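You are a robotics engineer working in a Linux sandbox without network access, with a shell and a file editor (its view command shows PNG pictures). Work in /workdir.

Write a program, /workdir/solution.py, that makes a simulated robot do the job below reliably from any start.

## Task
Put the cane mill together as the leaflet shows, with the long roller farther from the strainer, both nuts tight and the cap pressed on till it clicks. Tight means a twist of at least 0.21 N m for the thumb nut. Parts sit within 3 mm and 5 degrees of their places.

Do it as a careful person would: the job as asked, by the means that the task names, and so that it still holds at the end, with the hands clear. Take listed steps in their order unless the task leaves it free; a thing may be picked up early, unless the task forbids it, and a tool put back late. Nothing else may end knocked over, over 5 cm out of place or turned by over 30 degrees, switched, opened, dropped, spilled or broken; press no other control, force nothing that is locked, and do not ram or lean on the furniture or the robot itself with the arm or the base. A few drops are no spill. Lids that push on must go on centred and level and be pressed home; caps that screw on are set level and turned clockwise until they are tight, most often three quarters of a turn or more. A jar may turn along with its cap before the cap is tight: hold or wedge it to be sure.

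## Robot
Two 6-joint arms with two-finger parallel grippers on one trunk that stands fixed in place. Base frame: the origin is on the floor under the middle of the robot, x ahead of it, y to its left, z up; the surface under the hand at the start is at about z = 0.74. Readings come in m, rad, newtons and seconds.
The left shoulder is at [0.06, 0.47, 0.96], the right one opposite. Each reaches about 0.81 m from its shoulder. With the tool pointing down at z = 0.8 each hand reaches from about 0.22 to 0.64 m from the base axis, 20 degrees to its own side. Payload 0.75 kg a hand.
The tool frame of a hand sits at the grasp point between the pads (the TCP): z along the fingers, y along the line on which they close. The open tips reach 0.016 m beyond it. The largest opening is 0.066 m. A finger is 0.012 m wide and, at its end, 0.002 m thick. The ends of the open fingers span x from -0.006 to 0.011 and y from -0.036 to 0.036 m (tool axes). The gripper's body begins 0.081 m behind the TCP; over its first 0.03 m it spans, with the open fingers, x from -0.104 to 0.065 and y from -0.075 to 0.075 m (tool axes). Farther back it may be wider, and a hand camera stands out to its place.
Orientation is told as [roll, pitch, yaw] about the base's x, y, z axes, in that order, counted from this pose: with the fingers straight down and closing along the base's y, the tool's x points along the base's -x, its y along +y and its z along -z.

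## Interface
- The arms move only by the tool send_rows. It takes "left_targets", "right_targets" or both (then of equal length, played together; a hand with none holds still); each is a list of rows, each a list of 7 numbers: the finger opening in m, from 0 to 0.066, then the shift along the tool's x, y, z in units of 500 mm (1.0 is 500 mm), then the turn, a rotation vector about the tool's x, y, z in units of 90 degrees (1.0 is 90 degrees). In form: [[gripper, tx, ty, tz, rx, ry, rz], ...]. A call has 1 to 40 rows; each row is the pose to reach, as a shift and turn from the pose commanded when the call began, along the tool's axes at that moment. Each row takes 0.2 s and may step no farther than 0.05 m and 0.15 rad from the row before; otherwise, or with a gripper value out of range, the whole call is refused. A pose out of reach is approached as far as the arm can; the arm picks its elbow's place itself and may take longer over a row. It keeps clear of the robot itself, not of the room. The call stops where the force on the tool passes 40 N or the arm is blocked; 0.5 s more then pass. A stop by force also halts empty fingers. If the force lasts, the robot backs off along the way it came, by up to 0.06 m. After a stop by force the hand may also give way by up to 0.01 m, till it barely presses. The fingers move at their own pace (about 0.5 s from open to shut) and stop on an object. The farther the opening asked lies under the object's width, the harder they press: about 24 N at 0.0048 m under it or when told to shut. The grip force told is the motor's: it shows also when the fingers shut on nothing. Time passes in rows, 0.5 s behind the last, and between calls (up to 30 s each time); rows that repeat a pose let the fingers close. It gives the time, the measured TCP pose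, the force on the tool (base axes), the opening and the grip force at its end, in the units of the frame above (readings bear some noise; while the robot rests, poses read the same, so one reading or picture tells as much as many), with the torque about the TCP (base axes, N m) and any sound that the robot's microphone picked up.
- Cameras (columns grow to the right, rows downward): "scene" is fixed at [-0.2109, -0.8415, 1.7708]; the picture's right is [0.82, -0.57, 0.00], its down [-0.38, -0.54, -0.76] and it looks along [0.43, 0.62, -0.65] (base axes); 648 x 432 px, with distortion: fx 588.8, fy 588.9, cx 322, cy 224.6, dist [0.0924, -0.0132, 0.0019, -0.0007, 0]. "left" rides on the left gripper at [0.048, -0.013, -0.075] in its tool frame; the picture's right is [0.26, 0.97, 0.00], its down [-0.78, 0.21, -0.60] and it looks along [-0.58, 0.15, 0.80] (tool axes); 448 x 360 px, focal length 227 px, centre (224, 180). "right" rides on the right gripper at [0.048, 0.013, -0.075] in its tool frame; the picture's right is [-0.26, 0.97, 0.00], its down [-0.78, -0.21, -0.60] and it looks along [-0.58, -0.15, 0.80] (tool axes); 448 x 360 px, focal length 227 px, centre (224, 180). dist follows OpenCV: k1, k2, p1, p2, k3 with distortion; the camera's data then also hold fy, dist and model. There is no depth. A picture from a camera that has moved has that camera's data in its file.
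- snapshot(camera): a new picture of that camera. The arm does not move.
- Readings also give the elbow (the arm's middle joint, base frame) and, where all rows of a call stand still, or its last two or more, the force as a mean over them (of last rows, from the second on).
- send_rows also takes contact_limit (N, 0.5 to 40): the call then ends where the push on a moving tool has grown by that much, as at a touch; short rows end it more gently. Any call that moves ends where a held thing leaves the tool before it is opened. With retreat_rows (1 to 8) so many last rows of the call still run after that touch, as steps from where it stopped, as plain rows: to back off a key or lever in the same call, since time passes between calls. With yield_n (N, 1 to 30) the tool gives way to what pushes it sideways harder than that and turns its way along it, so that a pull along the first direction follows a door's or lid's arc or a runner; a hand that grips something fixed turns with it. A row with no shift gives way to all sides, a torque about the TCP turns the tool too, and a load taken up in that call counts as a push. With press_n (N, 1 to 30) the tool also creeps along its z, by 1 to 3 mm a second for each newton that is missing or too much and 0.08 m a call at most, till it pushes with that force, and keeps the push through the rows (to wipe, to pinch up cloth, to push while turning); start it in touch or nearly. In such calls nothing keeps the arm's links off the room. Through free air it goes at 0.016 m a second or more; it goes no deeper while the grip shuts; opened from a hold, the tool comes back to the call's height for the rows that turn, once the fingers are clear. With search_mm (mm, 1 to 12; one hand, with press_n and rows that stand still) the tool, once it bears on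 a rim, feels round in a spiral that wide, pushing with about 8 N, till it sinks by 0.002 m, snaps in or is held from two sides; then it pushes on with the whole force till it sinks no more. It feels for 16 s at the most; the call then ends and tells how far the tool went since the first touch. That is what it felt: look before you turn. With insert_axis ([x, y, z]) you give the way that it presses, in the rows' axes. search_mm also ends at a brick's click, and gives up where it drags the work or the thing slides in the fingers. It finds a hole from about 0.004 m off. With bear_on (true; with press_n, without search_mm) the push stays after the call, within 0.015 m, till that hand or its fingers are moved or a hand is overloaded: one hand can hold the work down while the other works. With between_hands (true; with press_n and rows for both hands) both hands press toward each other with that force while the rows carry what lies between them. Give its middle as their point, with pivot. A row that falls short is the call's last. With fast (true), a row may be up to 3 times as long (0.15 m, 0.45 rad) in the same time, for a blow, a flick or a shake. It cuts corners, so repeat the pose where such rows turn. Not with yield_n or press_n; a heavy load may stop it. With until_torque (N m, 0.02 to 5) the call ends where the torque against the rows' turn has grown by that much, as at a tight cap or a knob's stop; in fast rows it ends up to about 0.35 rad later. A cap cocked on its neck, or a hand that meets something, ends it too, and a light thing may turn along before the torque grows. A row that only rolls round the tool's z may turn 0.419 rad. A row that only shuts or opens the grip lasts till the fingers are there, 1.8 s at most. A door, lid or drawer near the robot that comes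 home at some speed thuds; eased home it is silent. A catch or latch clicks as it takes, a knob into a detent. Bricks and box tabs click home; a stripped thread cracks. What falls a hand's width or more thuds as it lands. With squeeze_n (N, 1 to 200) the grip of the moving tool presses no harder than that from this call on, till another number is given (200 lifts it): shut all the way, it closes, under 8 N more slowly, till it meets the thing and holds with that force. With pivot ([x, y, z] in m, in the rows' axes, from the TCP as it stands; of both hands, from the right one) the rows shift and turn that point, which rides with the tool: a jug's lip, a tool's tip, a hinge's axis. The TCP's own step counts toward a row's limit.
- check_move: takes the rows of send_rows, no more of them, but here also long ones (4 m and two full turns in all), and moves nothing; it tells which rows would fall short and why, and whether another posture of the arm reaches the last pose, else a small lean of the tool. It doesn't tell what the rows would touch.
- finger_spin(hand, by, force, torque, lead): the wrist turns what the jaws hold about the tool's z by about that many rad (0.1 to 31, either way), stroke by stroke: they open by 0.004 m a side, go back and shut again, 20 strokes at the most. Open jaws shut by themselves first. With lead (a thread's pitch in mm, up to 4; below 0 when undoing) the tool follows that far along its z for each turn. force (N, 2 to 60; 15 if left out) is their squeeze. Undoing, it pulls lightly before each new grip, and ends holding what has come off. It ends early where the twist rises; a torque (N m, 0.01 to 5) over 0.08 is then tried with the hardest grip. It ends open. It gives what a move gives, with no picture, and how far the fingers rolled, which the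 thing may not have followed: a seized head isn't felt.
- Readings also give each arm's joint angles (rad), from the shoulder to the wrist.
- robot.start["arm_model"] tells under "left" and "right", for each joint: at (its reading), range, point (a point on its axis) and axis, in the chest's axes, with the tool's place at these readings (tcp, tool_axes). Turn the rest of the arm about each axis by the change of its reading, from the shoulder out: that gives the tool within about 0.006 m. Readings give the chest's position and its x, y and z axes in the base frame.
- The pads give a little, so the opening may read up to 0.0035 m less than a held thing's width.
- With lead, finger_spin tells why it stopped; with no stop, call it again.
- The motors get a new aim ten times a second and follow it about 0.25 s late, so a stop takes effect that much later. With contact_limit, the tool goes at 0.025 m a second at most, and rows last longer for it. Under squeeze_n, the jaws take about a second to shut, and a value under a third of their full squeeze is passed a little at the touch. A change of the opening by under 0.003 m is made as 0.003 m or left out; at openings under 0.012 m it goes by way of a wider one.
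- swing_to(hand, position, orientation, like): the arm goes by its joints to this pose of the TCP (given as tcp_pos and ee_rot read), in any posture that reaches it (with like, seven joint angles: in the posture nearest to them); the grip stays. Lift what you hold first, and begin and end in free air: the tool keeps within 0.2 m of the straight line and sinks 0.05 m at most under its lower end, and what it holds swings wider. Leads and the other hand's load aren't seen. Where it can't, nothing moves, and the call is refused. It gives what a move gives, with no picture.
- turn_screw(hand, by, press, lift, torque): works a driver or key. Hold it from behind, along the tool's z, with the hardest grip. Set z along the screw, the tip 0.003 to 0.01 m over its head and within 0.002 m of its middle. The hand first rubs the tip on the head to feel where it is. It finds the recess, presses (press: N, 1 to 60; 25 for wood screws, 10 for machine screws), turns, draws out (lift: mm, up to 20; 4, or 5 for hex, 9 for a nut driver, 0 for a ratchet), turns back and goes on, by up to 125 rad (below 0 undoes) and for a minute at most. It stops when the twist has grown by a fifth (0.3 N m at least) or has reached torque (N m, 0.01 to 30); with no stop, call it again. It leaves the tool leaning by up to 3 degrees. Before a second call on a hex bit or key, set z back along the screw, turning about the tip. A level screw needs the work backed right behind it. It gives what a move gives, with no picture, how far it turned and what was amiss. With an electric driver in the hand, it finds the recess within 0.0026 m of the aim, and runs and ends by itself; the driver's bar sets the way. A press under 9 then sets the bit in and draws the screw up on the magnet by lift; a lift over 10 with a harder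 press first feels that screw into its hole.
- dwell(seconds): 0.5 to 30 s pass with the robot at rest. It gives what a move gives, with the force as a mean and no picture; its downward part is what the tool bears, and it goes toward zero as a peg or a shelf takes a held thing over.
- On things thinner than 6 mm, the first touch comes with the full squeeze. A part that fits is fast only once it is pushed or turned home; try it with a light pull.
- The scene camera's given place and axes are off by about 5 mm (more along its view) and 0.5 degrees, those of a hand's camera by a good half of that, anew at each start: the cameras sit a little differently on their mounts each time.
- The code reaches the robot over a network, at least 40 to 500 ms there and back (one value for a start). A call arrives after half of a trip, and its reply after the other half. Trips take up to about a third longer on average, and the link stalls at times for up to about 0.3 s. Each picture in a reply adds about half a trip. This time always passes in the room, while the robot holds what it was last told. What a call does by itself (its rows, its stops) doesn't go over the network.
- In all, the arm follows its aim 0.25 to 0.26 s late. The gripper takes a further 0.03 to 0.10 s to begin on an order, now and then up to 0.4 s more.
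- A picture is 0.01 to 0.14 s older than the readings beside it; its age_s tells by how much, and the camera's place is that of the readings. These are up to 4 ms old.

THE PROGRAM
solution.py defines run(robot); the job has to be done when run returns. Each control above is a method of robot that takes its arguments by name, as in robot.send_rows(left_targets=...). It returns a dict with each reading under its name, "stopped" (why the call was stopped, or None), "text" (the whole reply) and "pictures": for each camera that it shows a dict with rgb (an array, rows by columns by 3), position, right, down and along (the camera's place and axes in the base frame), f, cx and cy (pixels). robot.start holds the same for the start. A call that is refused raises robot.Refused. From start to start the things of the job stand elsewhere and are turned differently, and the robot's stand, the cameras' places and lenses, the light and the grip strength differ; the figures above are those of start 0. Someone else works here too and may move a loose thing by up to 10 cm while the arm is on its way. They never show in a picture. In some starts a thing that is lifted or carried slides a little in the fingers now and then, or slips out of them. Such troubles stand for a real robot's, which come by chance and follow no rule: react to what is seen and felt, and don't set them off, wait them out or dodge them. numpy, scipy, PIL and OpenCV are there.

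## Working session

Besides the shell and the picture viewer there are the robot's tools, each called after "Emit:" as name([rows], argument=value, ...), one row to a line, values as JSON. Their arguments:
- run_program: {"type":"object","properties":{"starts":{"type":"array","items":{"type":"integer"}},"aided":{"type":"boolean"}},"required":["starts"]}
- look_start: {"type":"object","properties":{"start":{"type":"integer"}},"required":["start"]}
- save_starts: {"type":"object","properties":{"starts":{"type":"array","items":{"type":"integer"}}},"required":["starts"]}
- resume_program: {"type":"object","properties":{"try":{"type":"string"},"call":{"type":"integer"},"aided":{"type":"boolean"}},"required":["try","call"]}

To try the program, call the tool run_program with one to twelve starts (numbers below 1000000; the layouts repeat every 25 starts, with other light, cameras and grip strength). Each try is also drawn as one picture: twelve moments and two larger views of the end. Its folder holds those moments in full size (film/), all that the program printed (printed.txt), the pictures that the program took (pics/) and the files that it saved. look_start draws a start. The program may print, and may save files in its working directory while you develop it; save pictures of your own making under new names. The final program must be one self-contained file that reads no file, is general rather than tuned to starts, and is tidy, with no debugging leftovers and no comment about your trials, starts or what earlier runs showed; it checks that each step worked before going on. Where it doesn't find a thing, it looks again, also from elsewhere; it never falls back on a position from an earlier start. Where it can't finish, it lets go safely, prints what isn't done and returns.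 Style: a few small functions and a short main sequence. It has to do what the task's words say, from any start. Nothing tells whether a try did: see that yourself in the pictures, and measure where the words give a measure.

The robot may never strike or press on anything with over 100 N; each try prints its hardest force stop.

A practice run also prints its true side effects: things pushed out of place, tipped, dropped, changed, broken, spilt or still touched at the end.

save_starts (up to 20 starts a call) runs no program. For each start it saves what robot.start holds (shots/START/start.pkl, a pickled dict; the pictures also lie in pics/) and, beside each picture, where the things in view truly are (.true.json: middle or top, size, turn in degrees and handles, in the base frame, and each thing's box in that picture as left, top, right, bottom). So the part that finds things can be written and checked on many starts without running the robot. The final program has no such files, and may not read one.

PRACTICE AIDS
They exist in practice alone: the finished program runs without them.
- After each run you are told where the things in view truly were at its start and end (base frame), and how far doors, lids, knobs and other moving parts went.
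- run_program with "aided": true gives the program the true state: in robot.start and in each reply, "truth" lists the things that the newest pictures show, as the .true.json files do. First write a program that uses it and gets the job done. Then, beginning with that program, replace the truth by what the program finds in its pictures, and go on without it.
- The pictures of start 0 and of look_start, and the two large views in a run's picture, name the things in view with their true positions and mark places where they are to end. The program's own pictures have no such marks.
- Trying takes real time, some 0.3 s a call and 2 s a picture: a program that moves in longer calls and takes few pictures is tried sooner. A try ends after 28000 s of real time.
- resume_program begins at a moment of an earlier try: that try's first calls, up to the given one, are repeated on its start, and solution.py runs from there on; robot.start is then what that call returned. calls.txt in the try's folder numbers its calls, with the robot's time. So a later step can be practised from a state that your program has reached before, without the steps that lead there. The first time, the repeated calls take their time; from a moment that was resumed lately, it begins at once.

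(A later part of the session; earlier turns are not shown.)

```bash
cd /workdir; ls; wc -l src/*.py; cat build.py; ls dev
```

```text
build.py
d.sh
dev
lay.py
lay2.py
pics
plot.py
runs
shots
solution.py
src
start0
v
   107 src/a_geom.py
    94 src/b_shape.py
    71 src/c_parts.py
   129 src/d_fit.py
   128 src/e_kin.py
   115 src/e_room.py
   237 src/f_arm.py
   197 src/g_plan.py
    70 src/h_calib.py
   165 src/i_cell.py
   168 src/j_find.py
   166 src/k_hold.py
   138 src/l_survey.py
   185 src/m_steps.py
   110 src/n_nuts.py
   114 src/o_main.py
  2194 total
import sys,glob
args=[a for a in sys.argv[1:] if a!='--final']
text=''.join(open(f).read() for f in sorted(glob.glob('/workdir/src/*.py')))
if '--final' in sys.argv: text=''.join(l for l in text.splitlines(True) if not l.rstrip().endswith('# dbg'))
for n in args: text+='\n\n'+open(f'/workdir/dev/{n}.py').read()
compile(text,'solution.py','exec')
open('/workdir/solution.py','w').write(text)
aid.py
aid_old.py
all.sh
an1.py
an2.py
an3.py
an4.py
an5.py
ba.py
cal.py
cal0.py
cal2.py
cal3.py
calib.pkl
calls.py
camtrue.pkl
cbase.py
cbase2.py
cell0.py
cell1.py
cfing.py
cfing2.py
cgrip.py
cgrip2.py
ck.py
close.py
close2.py
closeups.pkl
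cmd.py
cparts.py
cparts2.py
e.py
ed.py
extras.py
fine.py
fine2.py
fm.py
fm2.py
gba.py
gba_state.pkl
goalside.py
layouts.py
lean1.py
lying.py
med.pkl
mock.py
mont.py
parts.tpl
path.py
play.py
pp.pkl
pp_new.pkl
rec.py
resid.py
resume.txt
rp.py
seg.sh
show.py
slips.py
src.py
src_039
src_041
src_old1
stiff.py
sv.py
t.py
t1.py
t2.py
t3.py
t4.py
t5.py
t6.py
theta.json
tilt.py
top.py
tpl.py
tplan.py
vw.py
world.py
worlds
x10.py
x11.py
x12.py
x13.py
x14.py
x15.py
x16.py
x17.py
x18.py
x19.py
x2.py
x20.py
x21.py
x22.py
x3.py
x4.py
x5.py
x6.py
x7.py
x8.py
x9.py
xlib.py
zoom.py
```

```bash
cd /workdir; cat src/a_geom.py src/b_shape.py src/c_parts.py src/d_fit.py
```

```text
import collections
import contextlib
import copy
import functools
import itertools

import cv2
import numpy as np
from scipy import ndimage
from scipy.spatial.transform import Rotation


class Setback(Exception):
    """A step did not go as meant."""


# ---------------------------------------------------------------- poses
# Poses are 4 x 4 matrices; lengths are in metres unless a name or a comment says mm.

MM = 1e-3
TABLE_Z = 0.74
UP = np.array([0.0, 0.0, 1.0])
FINGERS_DOWN = np.diag([-1.0, 1.0, -1.0])


def rot(vector):
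    return cv2.Rodrigues(np.asarray(vector, float))[0]


def about(axis, angles):
    """Rotations about the x, y or z axis."""
    R = np.tile(np.eye(3), np.shape(angles) + (1, 1))
    i, j = (axis + 1) % 3, (axis + 2) % 3
    R[..., i, i] = R[..., j, j] = np.cos(angles)
    R[..., j, i], R[..., i, j] = np.sin(angles), -np.sin(angles)
    return R


def rotvec(matrix):
    return Rotation.from_matrix(matrix[:3, :3]).as_rotvec()


def pose(position=(0, 0, 0), rotation=None, yaw=0.0):
    T = np.eye(4)
    T[:3, :3] = rot(UP * yaw) if rotation is None else rotation
    T[:3, 3] = position
    return T


def inverse(T):
    return pose(-T[:3, :3].T @ T[:3, 3], T[:3, :3].T)


def apply(T, points):
    return np.asarray(points, float) @ T[:3, :3].T + T[:3, 3]


def moved(T, shift=(0, 0, 0), turn=(0, 0, 0)):
    """T shifted, and turned about its own origin, along the world's axes."""
    return pose(T[:3, 3] + shift, rot(turn) @ T[:3, :3])


def difference(A, B):
    """The shift and turn that bring pose B to pose A."""
    return np.r_[A[:3, 3] - B[:3, 3], rotvec(A[:3, :3] @ B[:3, :3].T)]


def raised(T, height):
    T = T.copy()
    T[..., 2, 3] += height
    return T


def aimed(heading, tilt):
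    """The tool's axes when it leans by tilt toward the heading and its fingers close level."""
    return about(2, heading) @ about(1, -tilt) @ FINGERS_DOWN


def unit(v):
    return v / np.maximum(np.linalg.norm(v, axis=-1, keepdims=True), 1e-12)


def shortest_turn(a, b):
    return unit(np.cross(a, b)) * np.arccos(np.clip(a @ b, -1, 1))


def wrap(angle, period=2 * np.pi):
    return (angle + period / 2) % period - period / 2


def yaw_of(T):
    return np.arctan2(T[1, 0] - T[0, 1], T[0, 0] + T[1, 1])


def tilt_of(T):
    return np.arccos(np.clip(T[2, 2], -1, 1))


def peaks(places, scores, count, apart=0.02):
    """The numbers of the places with the best scores above zero, no two of them close together."""
    scores, best = scores.copy(), []
    while len(best) < count and len(scores) and scores.max() > 0:
        best.append(scores.argmax())
        scores[np.linalg.norm(places - places[best[-1]], axis=1) < apart] = 0
    return best


# ---------------------------------------------------------------- shapes

class Shape:
    """Edges, each with the normals of the two faces that meet there, and convex solids."""
    PLANES = 14

    def __init__(self, edges=None, solids=None):
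        self.edges = np.zeros((0, 4, 3)) if edges is None else edges
        self.solids = np.zeros((0, self.PLANES, 4)) if solids is None else solids

    def __add__(self, other):
        return Shape(np.r_[self.edges, other.edges], np.r_[self.solids, other.solids])

    def at(self, T):
        edges = self.edges @ T[:3, :3].T
        edges[:, :2] += T[:3, 3]
        return Shape(edges, self.solids @ inverse(T))

    def shifted(self, x=0, y=0, z=0):
        return self.at(pose(np.array([x, y, z]) * MM))

    def blind(self):
        """The same solids without edges: they hide things but are not looked for."""
        return Shape(solids=self.solids)


def polygon(n, phase=0.0):
    angles = phase + 2 * np.pi * np.arange(n) / n
    return np.c_[np.cos(angles), np.sin(angles)]


def rectangle(x0, x1, y0, y1):
    return np.array([[x0, y0], [x1, y0], [x1, y1], [x0, y1]], float)


def faces(outline, levels):
    rings = np.array([np.c_[outline * scale, np.full(len(outline), z)] for scale, z in levels]) * MM
    along = np.roll(rings, -1, 1) - rings
    return rings, unit(np.cross(along[:-1] + along[1:], rings[1:] - rings[:-1]))


def loft(outline, levels, solid=True):
    """An outline (mm) drawn at each (scale, height), from the bottom up."""
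    rings, sides = faces(outline, levels)
    lid = np.tile(UP, (1, len(outline), 1))
    normals = np.r_[-lid, sides, lid]
    around = np.stack([rings, np.roll(rings, -1, 1), normals[:-1], normals[1:]], 2)
    upward = np.stack([rings[:-1], rings[1:], np.roll(sides, 1, 1), sides], 2)
    shape = Shape(np.r_[around.reshape(-1, 4, 3), upward.reshape(-1, 4, 3)])
    if solid:
        rings, sides = faces(outline[::max(1, len(outline) // 12)], levels)
        for low, high, side in zip(rings[:-1], rings[1:], sides):
            if high[0, 2] > low[0, 2]:
                planes = np.r_[np.c_[side, -np.sum(side * low, 1)], [[0, 0, -1, low[0, 2]], [0, 0, 1, -high[0, 2]]]]
                shape += Shape(solids=np.resize(planes, (1, Shape.PLANES, 4)))
    return shape


def turned(*levels):
    """A body of revolution from (radius, height) pairs."""
    return loft(polygon(36), levels)


def block(x0, x1, y0, y1, z0, z1):
    return loft(rectangle(x0, x1, y0, y1), [(1, z0), (1, z1)])


def mouth(outline, z):
    """The rim of a hole in a face that looks up."""
    ring = np.c_[outline, np.full(len(outline), z)] * MM
    up = np.tile(UP, (len(ring), 1))
    return Shape(np.stack([ring, np.roll(ring, -1, 0), up, -up], 1))


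def bore(radius, z):
    return mouth(polygon(24) * radius, z)


def hidden(solids, eye, points, margin=0.0007):
    """Whether a solid stands between the eye and each point."""
    covered = np.zeros(len(points), bool)
    rays = (points - eye).astype(np.float32)
    end = 1 - margin / np.linalg.norm(rays, axis=1)
    for planes in solids.astype(np.float32):
        gap = (planes[:, :3] @ eye.astype(np.float32) + planes[:, 3] + 0.0002)[:, None]
        rate = planes[:, :3] @ rays.T
        with np.errstate(divide="ignore", invalid="ignore"):
            t = -gap / rate
        enter = np.where(rate < 0, t, 0).max(0)
        leave = np.minimum(np.where(rate >= 0, t, 1).min(0), end)
        covered |= enter < leave
    return covered


# ---------------------------------------------------------------- the mill and its parts (mm)

def square(half):
    return rectangle(-half, half, -half, half)


def star(n, radii, phases):
    angles = (np.arange(n)[:, None] + phases) * 2 * np.pi / n
    return np.c_[(radii * np.cos(angles)).ravel(), (radii * np.sin(angles)).ravel()]


def pair(shape, y):
    return shape.shifted(y=y) + shape.shifted(y=-y)


def under(shape):
    return shape.at(pose(rotation=about(0, np.pi)))


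def toward_robot(shape, y, z):
    return shape.at(pose([0, y * MM, z * MM], rot([0, -np.pi / 2, 0])))


def roller_shape(square_end):
    return (turned((7.0, 0), (7.8, 1), (7.8, 17.1), (23.7, 17.1), (23.7, 77.3), (22.6, 82.2),
                   (7.8, 82.2), (7.8, 106.7))
            + loft(square(5.1), [(1, 106.7), (1, square_end)]))


LONG, SHORT = "long roller", "short roller"
SEAT_Y, POST_Y, DECK = 27, 92.1, 43.4
TRAY = rectangle(-74.5, 57.8, -115.2, 115.2)
BASE = (loft(TRAY, [(1, 4.6), (1, 38.4)]) + loft(TRAY, [(1, 38.4), (1, DECK)]).blind()
        + loft(TRAY, [(1, 38.4), (1, 48.7)], solid=False)
        + (block(-74.5, -72.5, -115.2, 115.2, DECK, 48.7) + block(55.8, 57.8, -115.2, 115.2, DECK, 48.7)
           + pair(block(-74.5, 57.8, -1, 1, DECK, 48.7), 114.2)).blind()
        + bore(16.9, DECK).shifted(-46.2, -71.9) + toward_robot(turned((4.7, 74.5), (4.7, 96.2)), -71.9, 29.6)
        + pair(turned((19, DECK), (19, 57.7)) + bore(13.4, 57.7), SEAT_Y)
        + pair(turned((2.8, DECK), (2.8, 56.5), (1.4, 58.5)).shifted(-51), 27)
        + pair(turned((8.9, DECK), (8.9, 135.8), (3.8, 135.8), (3.8, 159.8), (2.8, 160.8)), POST_Y))
PIN = turned((2.5, 144.7), (2.5, 155.2))
HANDLE = (turned((10.7, 0), (10.7, 7.4)) + turned((7.7, 8.4), (10.7, 19), (10.7, 51), (7, 57.7))).shifted(106.7)
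SHAPES = {
    "bush": (turned((10, 0), (11.7, 2), (11.7, 10.7), (15.7, 10.7), (15.7, 17.8), (15.4, 18.5), (15, 19))
             + bore(8.8, 19) + under(bore(8.8, 0))),
    "strainer": (turned((13.8, 0), (16.7, 11.8), (20.5, 11.8), (20.5, 14.3)) + bore(14.7, 14.3)
                 + turned((6, 25.9), (6, 38.6), (5, 39.6))),
    LONG: roller_shape(144.7) + PIN,
    SHORT: roller_shape(127.3),
    "guide": (block(-13, 17.1, -36.9, 36.9, 0, 5.2) + block(13.4, 17.1, -25.8, 25.8, 5.2, 79.5)
              + pair(bore(3.6, 5.2), 27) + toward_robot(turned((16.8, -13.4), (20.2, 3)), 0, 54.3)),
    "bridge": block(-23.9, 23.9, -109.7, 109.7, 0, 10.6) + pair(bore(11.7, 10.6), 26.9) + pair(bore(4.6, 10.6), 91.9),
    "nut": (loft(15.3 * polygon(10, np.pi / 10), [(0.93, 4.4), (1, 5.3), (1, 15.1), (0.93, 16)]) + turned((8.8, 0), (8.8, 4.4))
            + bore(4.2, 16) + under(bore(4.2, 0))),
    "gear": (loft(star(12, [21.5, 30.3, 30.3, 21.5], [-0.32, -0.094, 0.094, 0.32]), [(1, 0), (1, 9.8)], solid=False)
             + turned((22, 0), (22, 9.8)).blind() + turned((13, 9.8), (13, 21.8)) + mouth(square(5.7), 21.8)
             + under(mouth(square(5.7), 0))),
    "crank": (turned((13.2, 0), (13.2, 15.7)) + mouth(square(5.6), 15.7) + under(mouth(square(5.6), 0))
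              + block(12, 101, -8.3, 8.3, 0, 7.4) + HANDLE),
    "cap": turned((12.2, 0), (12.2, 15.2), (10.4, 16.5)),
}

SHAFT_ENDS = {LONG: loft(square(5.1), [(1, 106.7), (1, 144.7)]) + PIN, SHORT: loft(square(5.1), [(1, 106.7), (1, 127.3)])}
HOLDER = block(-36, 36, -85, 85, 0, 24) + pair(bore(8.5, 24), 42)
LEAFLET = block(-12, 0, -220, 220, 0, 330).at(pose(rotation=about(1, 0.63)))
LEAFLET_FOOT = block(0, 12, -210, 210, 0, 4)
STAND = block(0, 177, -790, 790, 740, 843) + pair(turned((100, 843), (100, 1000)).shifted(60), 470)
UNKNOWN = block(170, 900, -700, 700, 740, 900)
ROLLERS, WEIGHTS = (LONG, SHORT), {LONG: 6.0, SHORT: 6.0, "bridge": 2.6, "guide": 2.0}
# By how much less of its outline a part may show than others do.
FAINTNESS = {LONG: 0.12, SHORT: 0.12}
# ---------------------------------------------------------------- fitting shapes to pictures

SLOPE_UNIT = np.float32(2e-4)


class View:
    """A picture, the pose of its camera and what is known to block its sight."""

    def __init__(self, picture, camera, mask=None):
        self.rgb, self.camera = picture["rgb"], camera
        self.focal = np.array([picture["f"], picture.get("fy", picture["f"])])
        self.centre = np.array([picture["cx"], picture["cy"]]) - 0.5
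        self.lens = np.array([[self.focal[0], 0, self.centre[0]], [0, self.focal[1], self.centre[1]], [0, 0, 1]])
        if "dist" in picture:
            self.rgb = cv2.undistort(self.rgb, self.lens, np.asarray(picture["dist"], float))
        self.mask = np.zeros(self.rgb.shape[:2], bool) if mask is None else mask
        smooth = cv2.GaussianBlur(self.rgb.astype(np.float32), (0, 0), 0.7)
        colour = smooth @ np.array([[0.33, 0.8, 0.4], [0.34, -0.8, 0.4], [0.33, 0, -0.8]], np.float32)
        gain = 1 / (25 + 0.5 * cv2.GaussianBlur(colour[..., 0], (0, 0), 6))[..., None] / SLOPE_UNIT
        self.slopes = [(cv2.Sobel(colour, -1, dx, 1 - dx, scale=1 / 8) * gain).astype(np.int16) for dx in (1, 0)]

    @property
    def eye(self):
        return self.camera[:3, 3]

    def project(self, points):
        local = (points - self.eye) @ self.camera[:3, :3]
        depth = np.maximum(local[..., 2:], 1e-3)
        return local[..., :2] / depth * self.focal + self.centre

    def shows(self, pixels, border=2):
        size = np.array(self.mask.shape[::-1])
        index = np.clip(np.rint(pixels), 0, size - 1).astype(int)
        return np.all((pixels >= border) & (pixels < size - 1 - border), -1) & ~self.mask[index[..., 1], index[..., 0]]

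    def contrast(self, pixels, normals):
        """The strength of an edge across the normals, at rows of pixels."""
        pixels = pixels.astype(np.float32)
        dx, dy = (cv2.remap(s, pixels[..., 0], pixels[..., 1], cv2.INTER_LINEAR) * SLOPE_UNIT for s in self.slopes)
        across = np.linalg.norm(dx * normals[:, None, :1] + dy * normals[:, None, 1:], axis=-1)
        along = np.linalg.norm(dy * normals[:, None, :1] - dx * normals[:, None, 1:], axis=-1)
        return np.maximum(across - 0.6 * along, 0)


def outline(shape, view, others=None, spacing=3.0):
    """Points on the edges that the camera can see, their normals in the picture and their edges' numbers."""
    a, b, first, second = shape.edges.transpose(1, 0, 2)
    sight = view.eye - (a + b) / 2
    front = [np.sum(n * sight, 1) > 0 for n in (first, second)]
    sharp = np.sum(first * second, 1) < 0.75
    ahead = np.maximum((a - view.eye) @ view.camera[:3, 2], (b - view.eye) @ view.camera[:3, 2]) > 0.03
    drawn = np.flatnonzero(ahead & ((front[0] != front[1]) | (sharp & front[0])))
    lengths = np.minimum(np.linalg.norm(view.project(b[drawn]) - view.project(a[drawn]), axis=1), 600)
    ends = np.cumsum(lengths)
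    marks = np.arange(spacing / 2, ends[-1] if len(ends) else 0, spacing)
    which = np.searchsorted(ends, marks)
    edge = drawn[which]
    points = b[edge] + (a[edge] - b[edge]) * ((ends[which] - marks) / lengths[which])[:, None]
    keep = view.shows(view.project(points)) & ((points - view.eye) @ view.camera[:3, 2] > 0.03)
    points, edge = points[keep], edge[keep]
    keep = ~hidden(shape.solids if others is None else np.r_[shape.solids, others.solids], view.eye, points)
    points, edge = points[keep], edge[keep]
    step = unit(view.project(points + 1e-4 * unit(b[edge] - a[edge])) - view.project(points))
    return points, step[:, ::-1] * [1, -1], edge


def edge_peaks(view, pixels, normals, reach):
    """The places and strengths of the edges along each normal."""
    steps = np.arange(-reach - 1, reach + 1.1, 0.5)
    rows = pixels[:, None] + normals[:, None] * steps[:, None]
    strength = view.contrast(rows, normals)
    left, mid, right = strength[:, :-2], strength[:, 1:-1], strength[:, 2:]
    peak = (mid > left) & (mid >= right) & (mid > 0.012) & view.shows(rows[:, 1:-1], 1)
    places = steps[1:-1] + 0.25 * (left - right) / np.minimum(left - 2 * mid + right, -1e-9)
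    return np.where(peak, places, 0), np.where(peak, mid / (mid + 0.04), 0)


def best_shift(view, pixels, normals, reach):
    """The shift in the picture that lays an outline best on its edges."""
    pick = slice(None, None, max(1, len(pixels) // 160))
    steps = np.arange(-reach, reach + 0.1, 1.5)
    shifts = np.stack(np.meshgrid(steps, steps), -1).reshape(-1, 2)
    strength = view.contrast(pixels[pick, None] + shifts, normals[pick])
    score = np.mean(strength / (strength + 0.05), 0)
    return shifts[np.argmax(score * (1 - 0.1 * np.sum(shifts ** 2, 1) / reach ** 2))]


def pixel_jacobian(view, points, origin):
    """How the points' pixels move with a shift and a turn about the origin."""
    local = (points - view.eye) @ view.camera[:3, :3]
    axes = view.camera[:3, :3].T
    shift = (axes[:2] - (local[:, :2] / local[:, 2:])[..., None] * axes[2]) * (view.focal / local[:, 2:])[..., None]
    return np.concatenate([shift, np.cross((points - origin)[:, None], shift)], -1)


def fit(shape, guess, views, doubt, others=None, search=0, reaches=(5, 3, 2)):
    """The pose near the guess at which a shape's edges lie on those in the views.

    doubt holds the guess's standard errors (shift, turn), or their covariance. Also gives the
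    share of the outline that was found and the number of outline points in sight.
    """
    doubt = np.asarray(doubt, float)
    prior = np.linalg.inv(doubt if doubt.ndim == 2 else np.diag(doubt ** 2))
    T, found, count = guess, 0.0, 0
    for reach in reaches:
        rows = []
        for view in views:
            points, normals, _ = outline(shape.at(T), view, others)
            if len(points) >= 8:
                pixels = view.project(points)
                shift = best_shift(view, pixels, normals, search) if search else np.zeros(2)
                places, weights = edge_peaks(view, pixels + shift, normals, reach)
                J = np.einsum("ni,nij->nj", normals, pixel_jacobian(view, points, T[:3, 3]))
                rows.append((J, places + (normals @ shift)[:, None], weights, normals @ shift))
        if not rows:
            return T, 0.0, 0
        J, places, weights, expected = (np.concatenate(column) for column in zip(*rows))
        index, offset = np.arange(len(J)), difference(guess, T)
        for width in np.geomspace(0.7 * reach, max(0.2 * reach, 0.7), 6):
            likely = weights * np.exp(-0.5 * ((places - expected[:, None]) / width) ** 2)
            best = likely.argmax(1)
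            weighted = J.T * likely[index, best] * 0.5
            step = np.linalg.solve(weighted @ J + prior, weighted @ places[index, best] + prior @ offset)
            expected = J @ step
        T, search = moved(T, step[:3], step[3:]), 0
        found, count = np.mean(np.max(weights * (np.abs(places - expected[:, None]) < 1.0), 1)), len(J)
    return T, found, count
```

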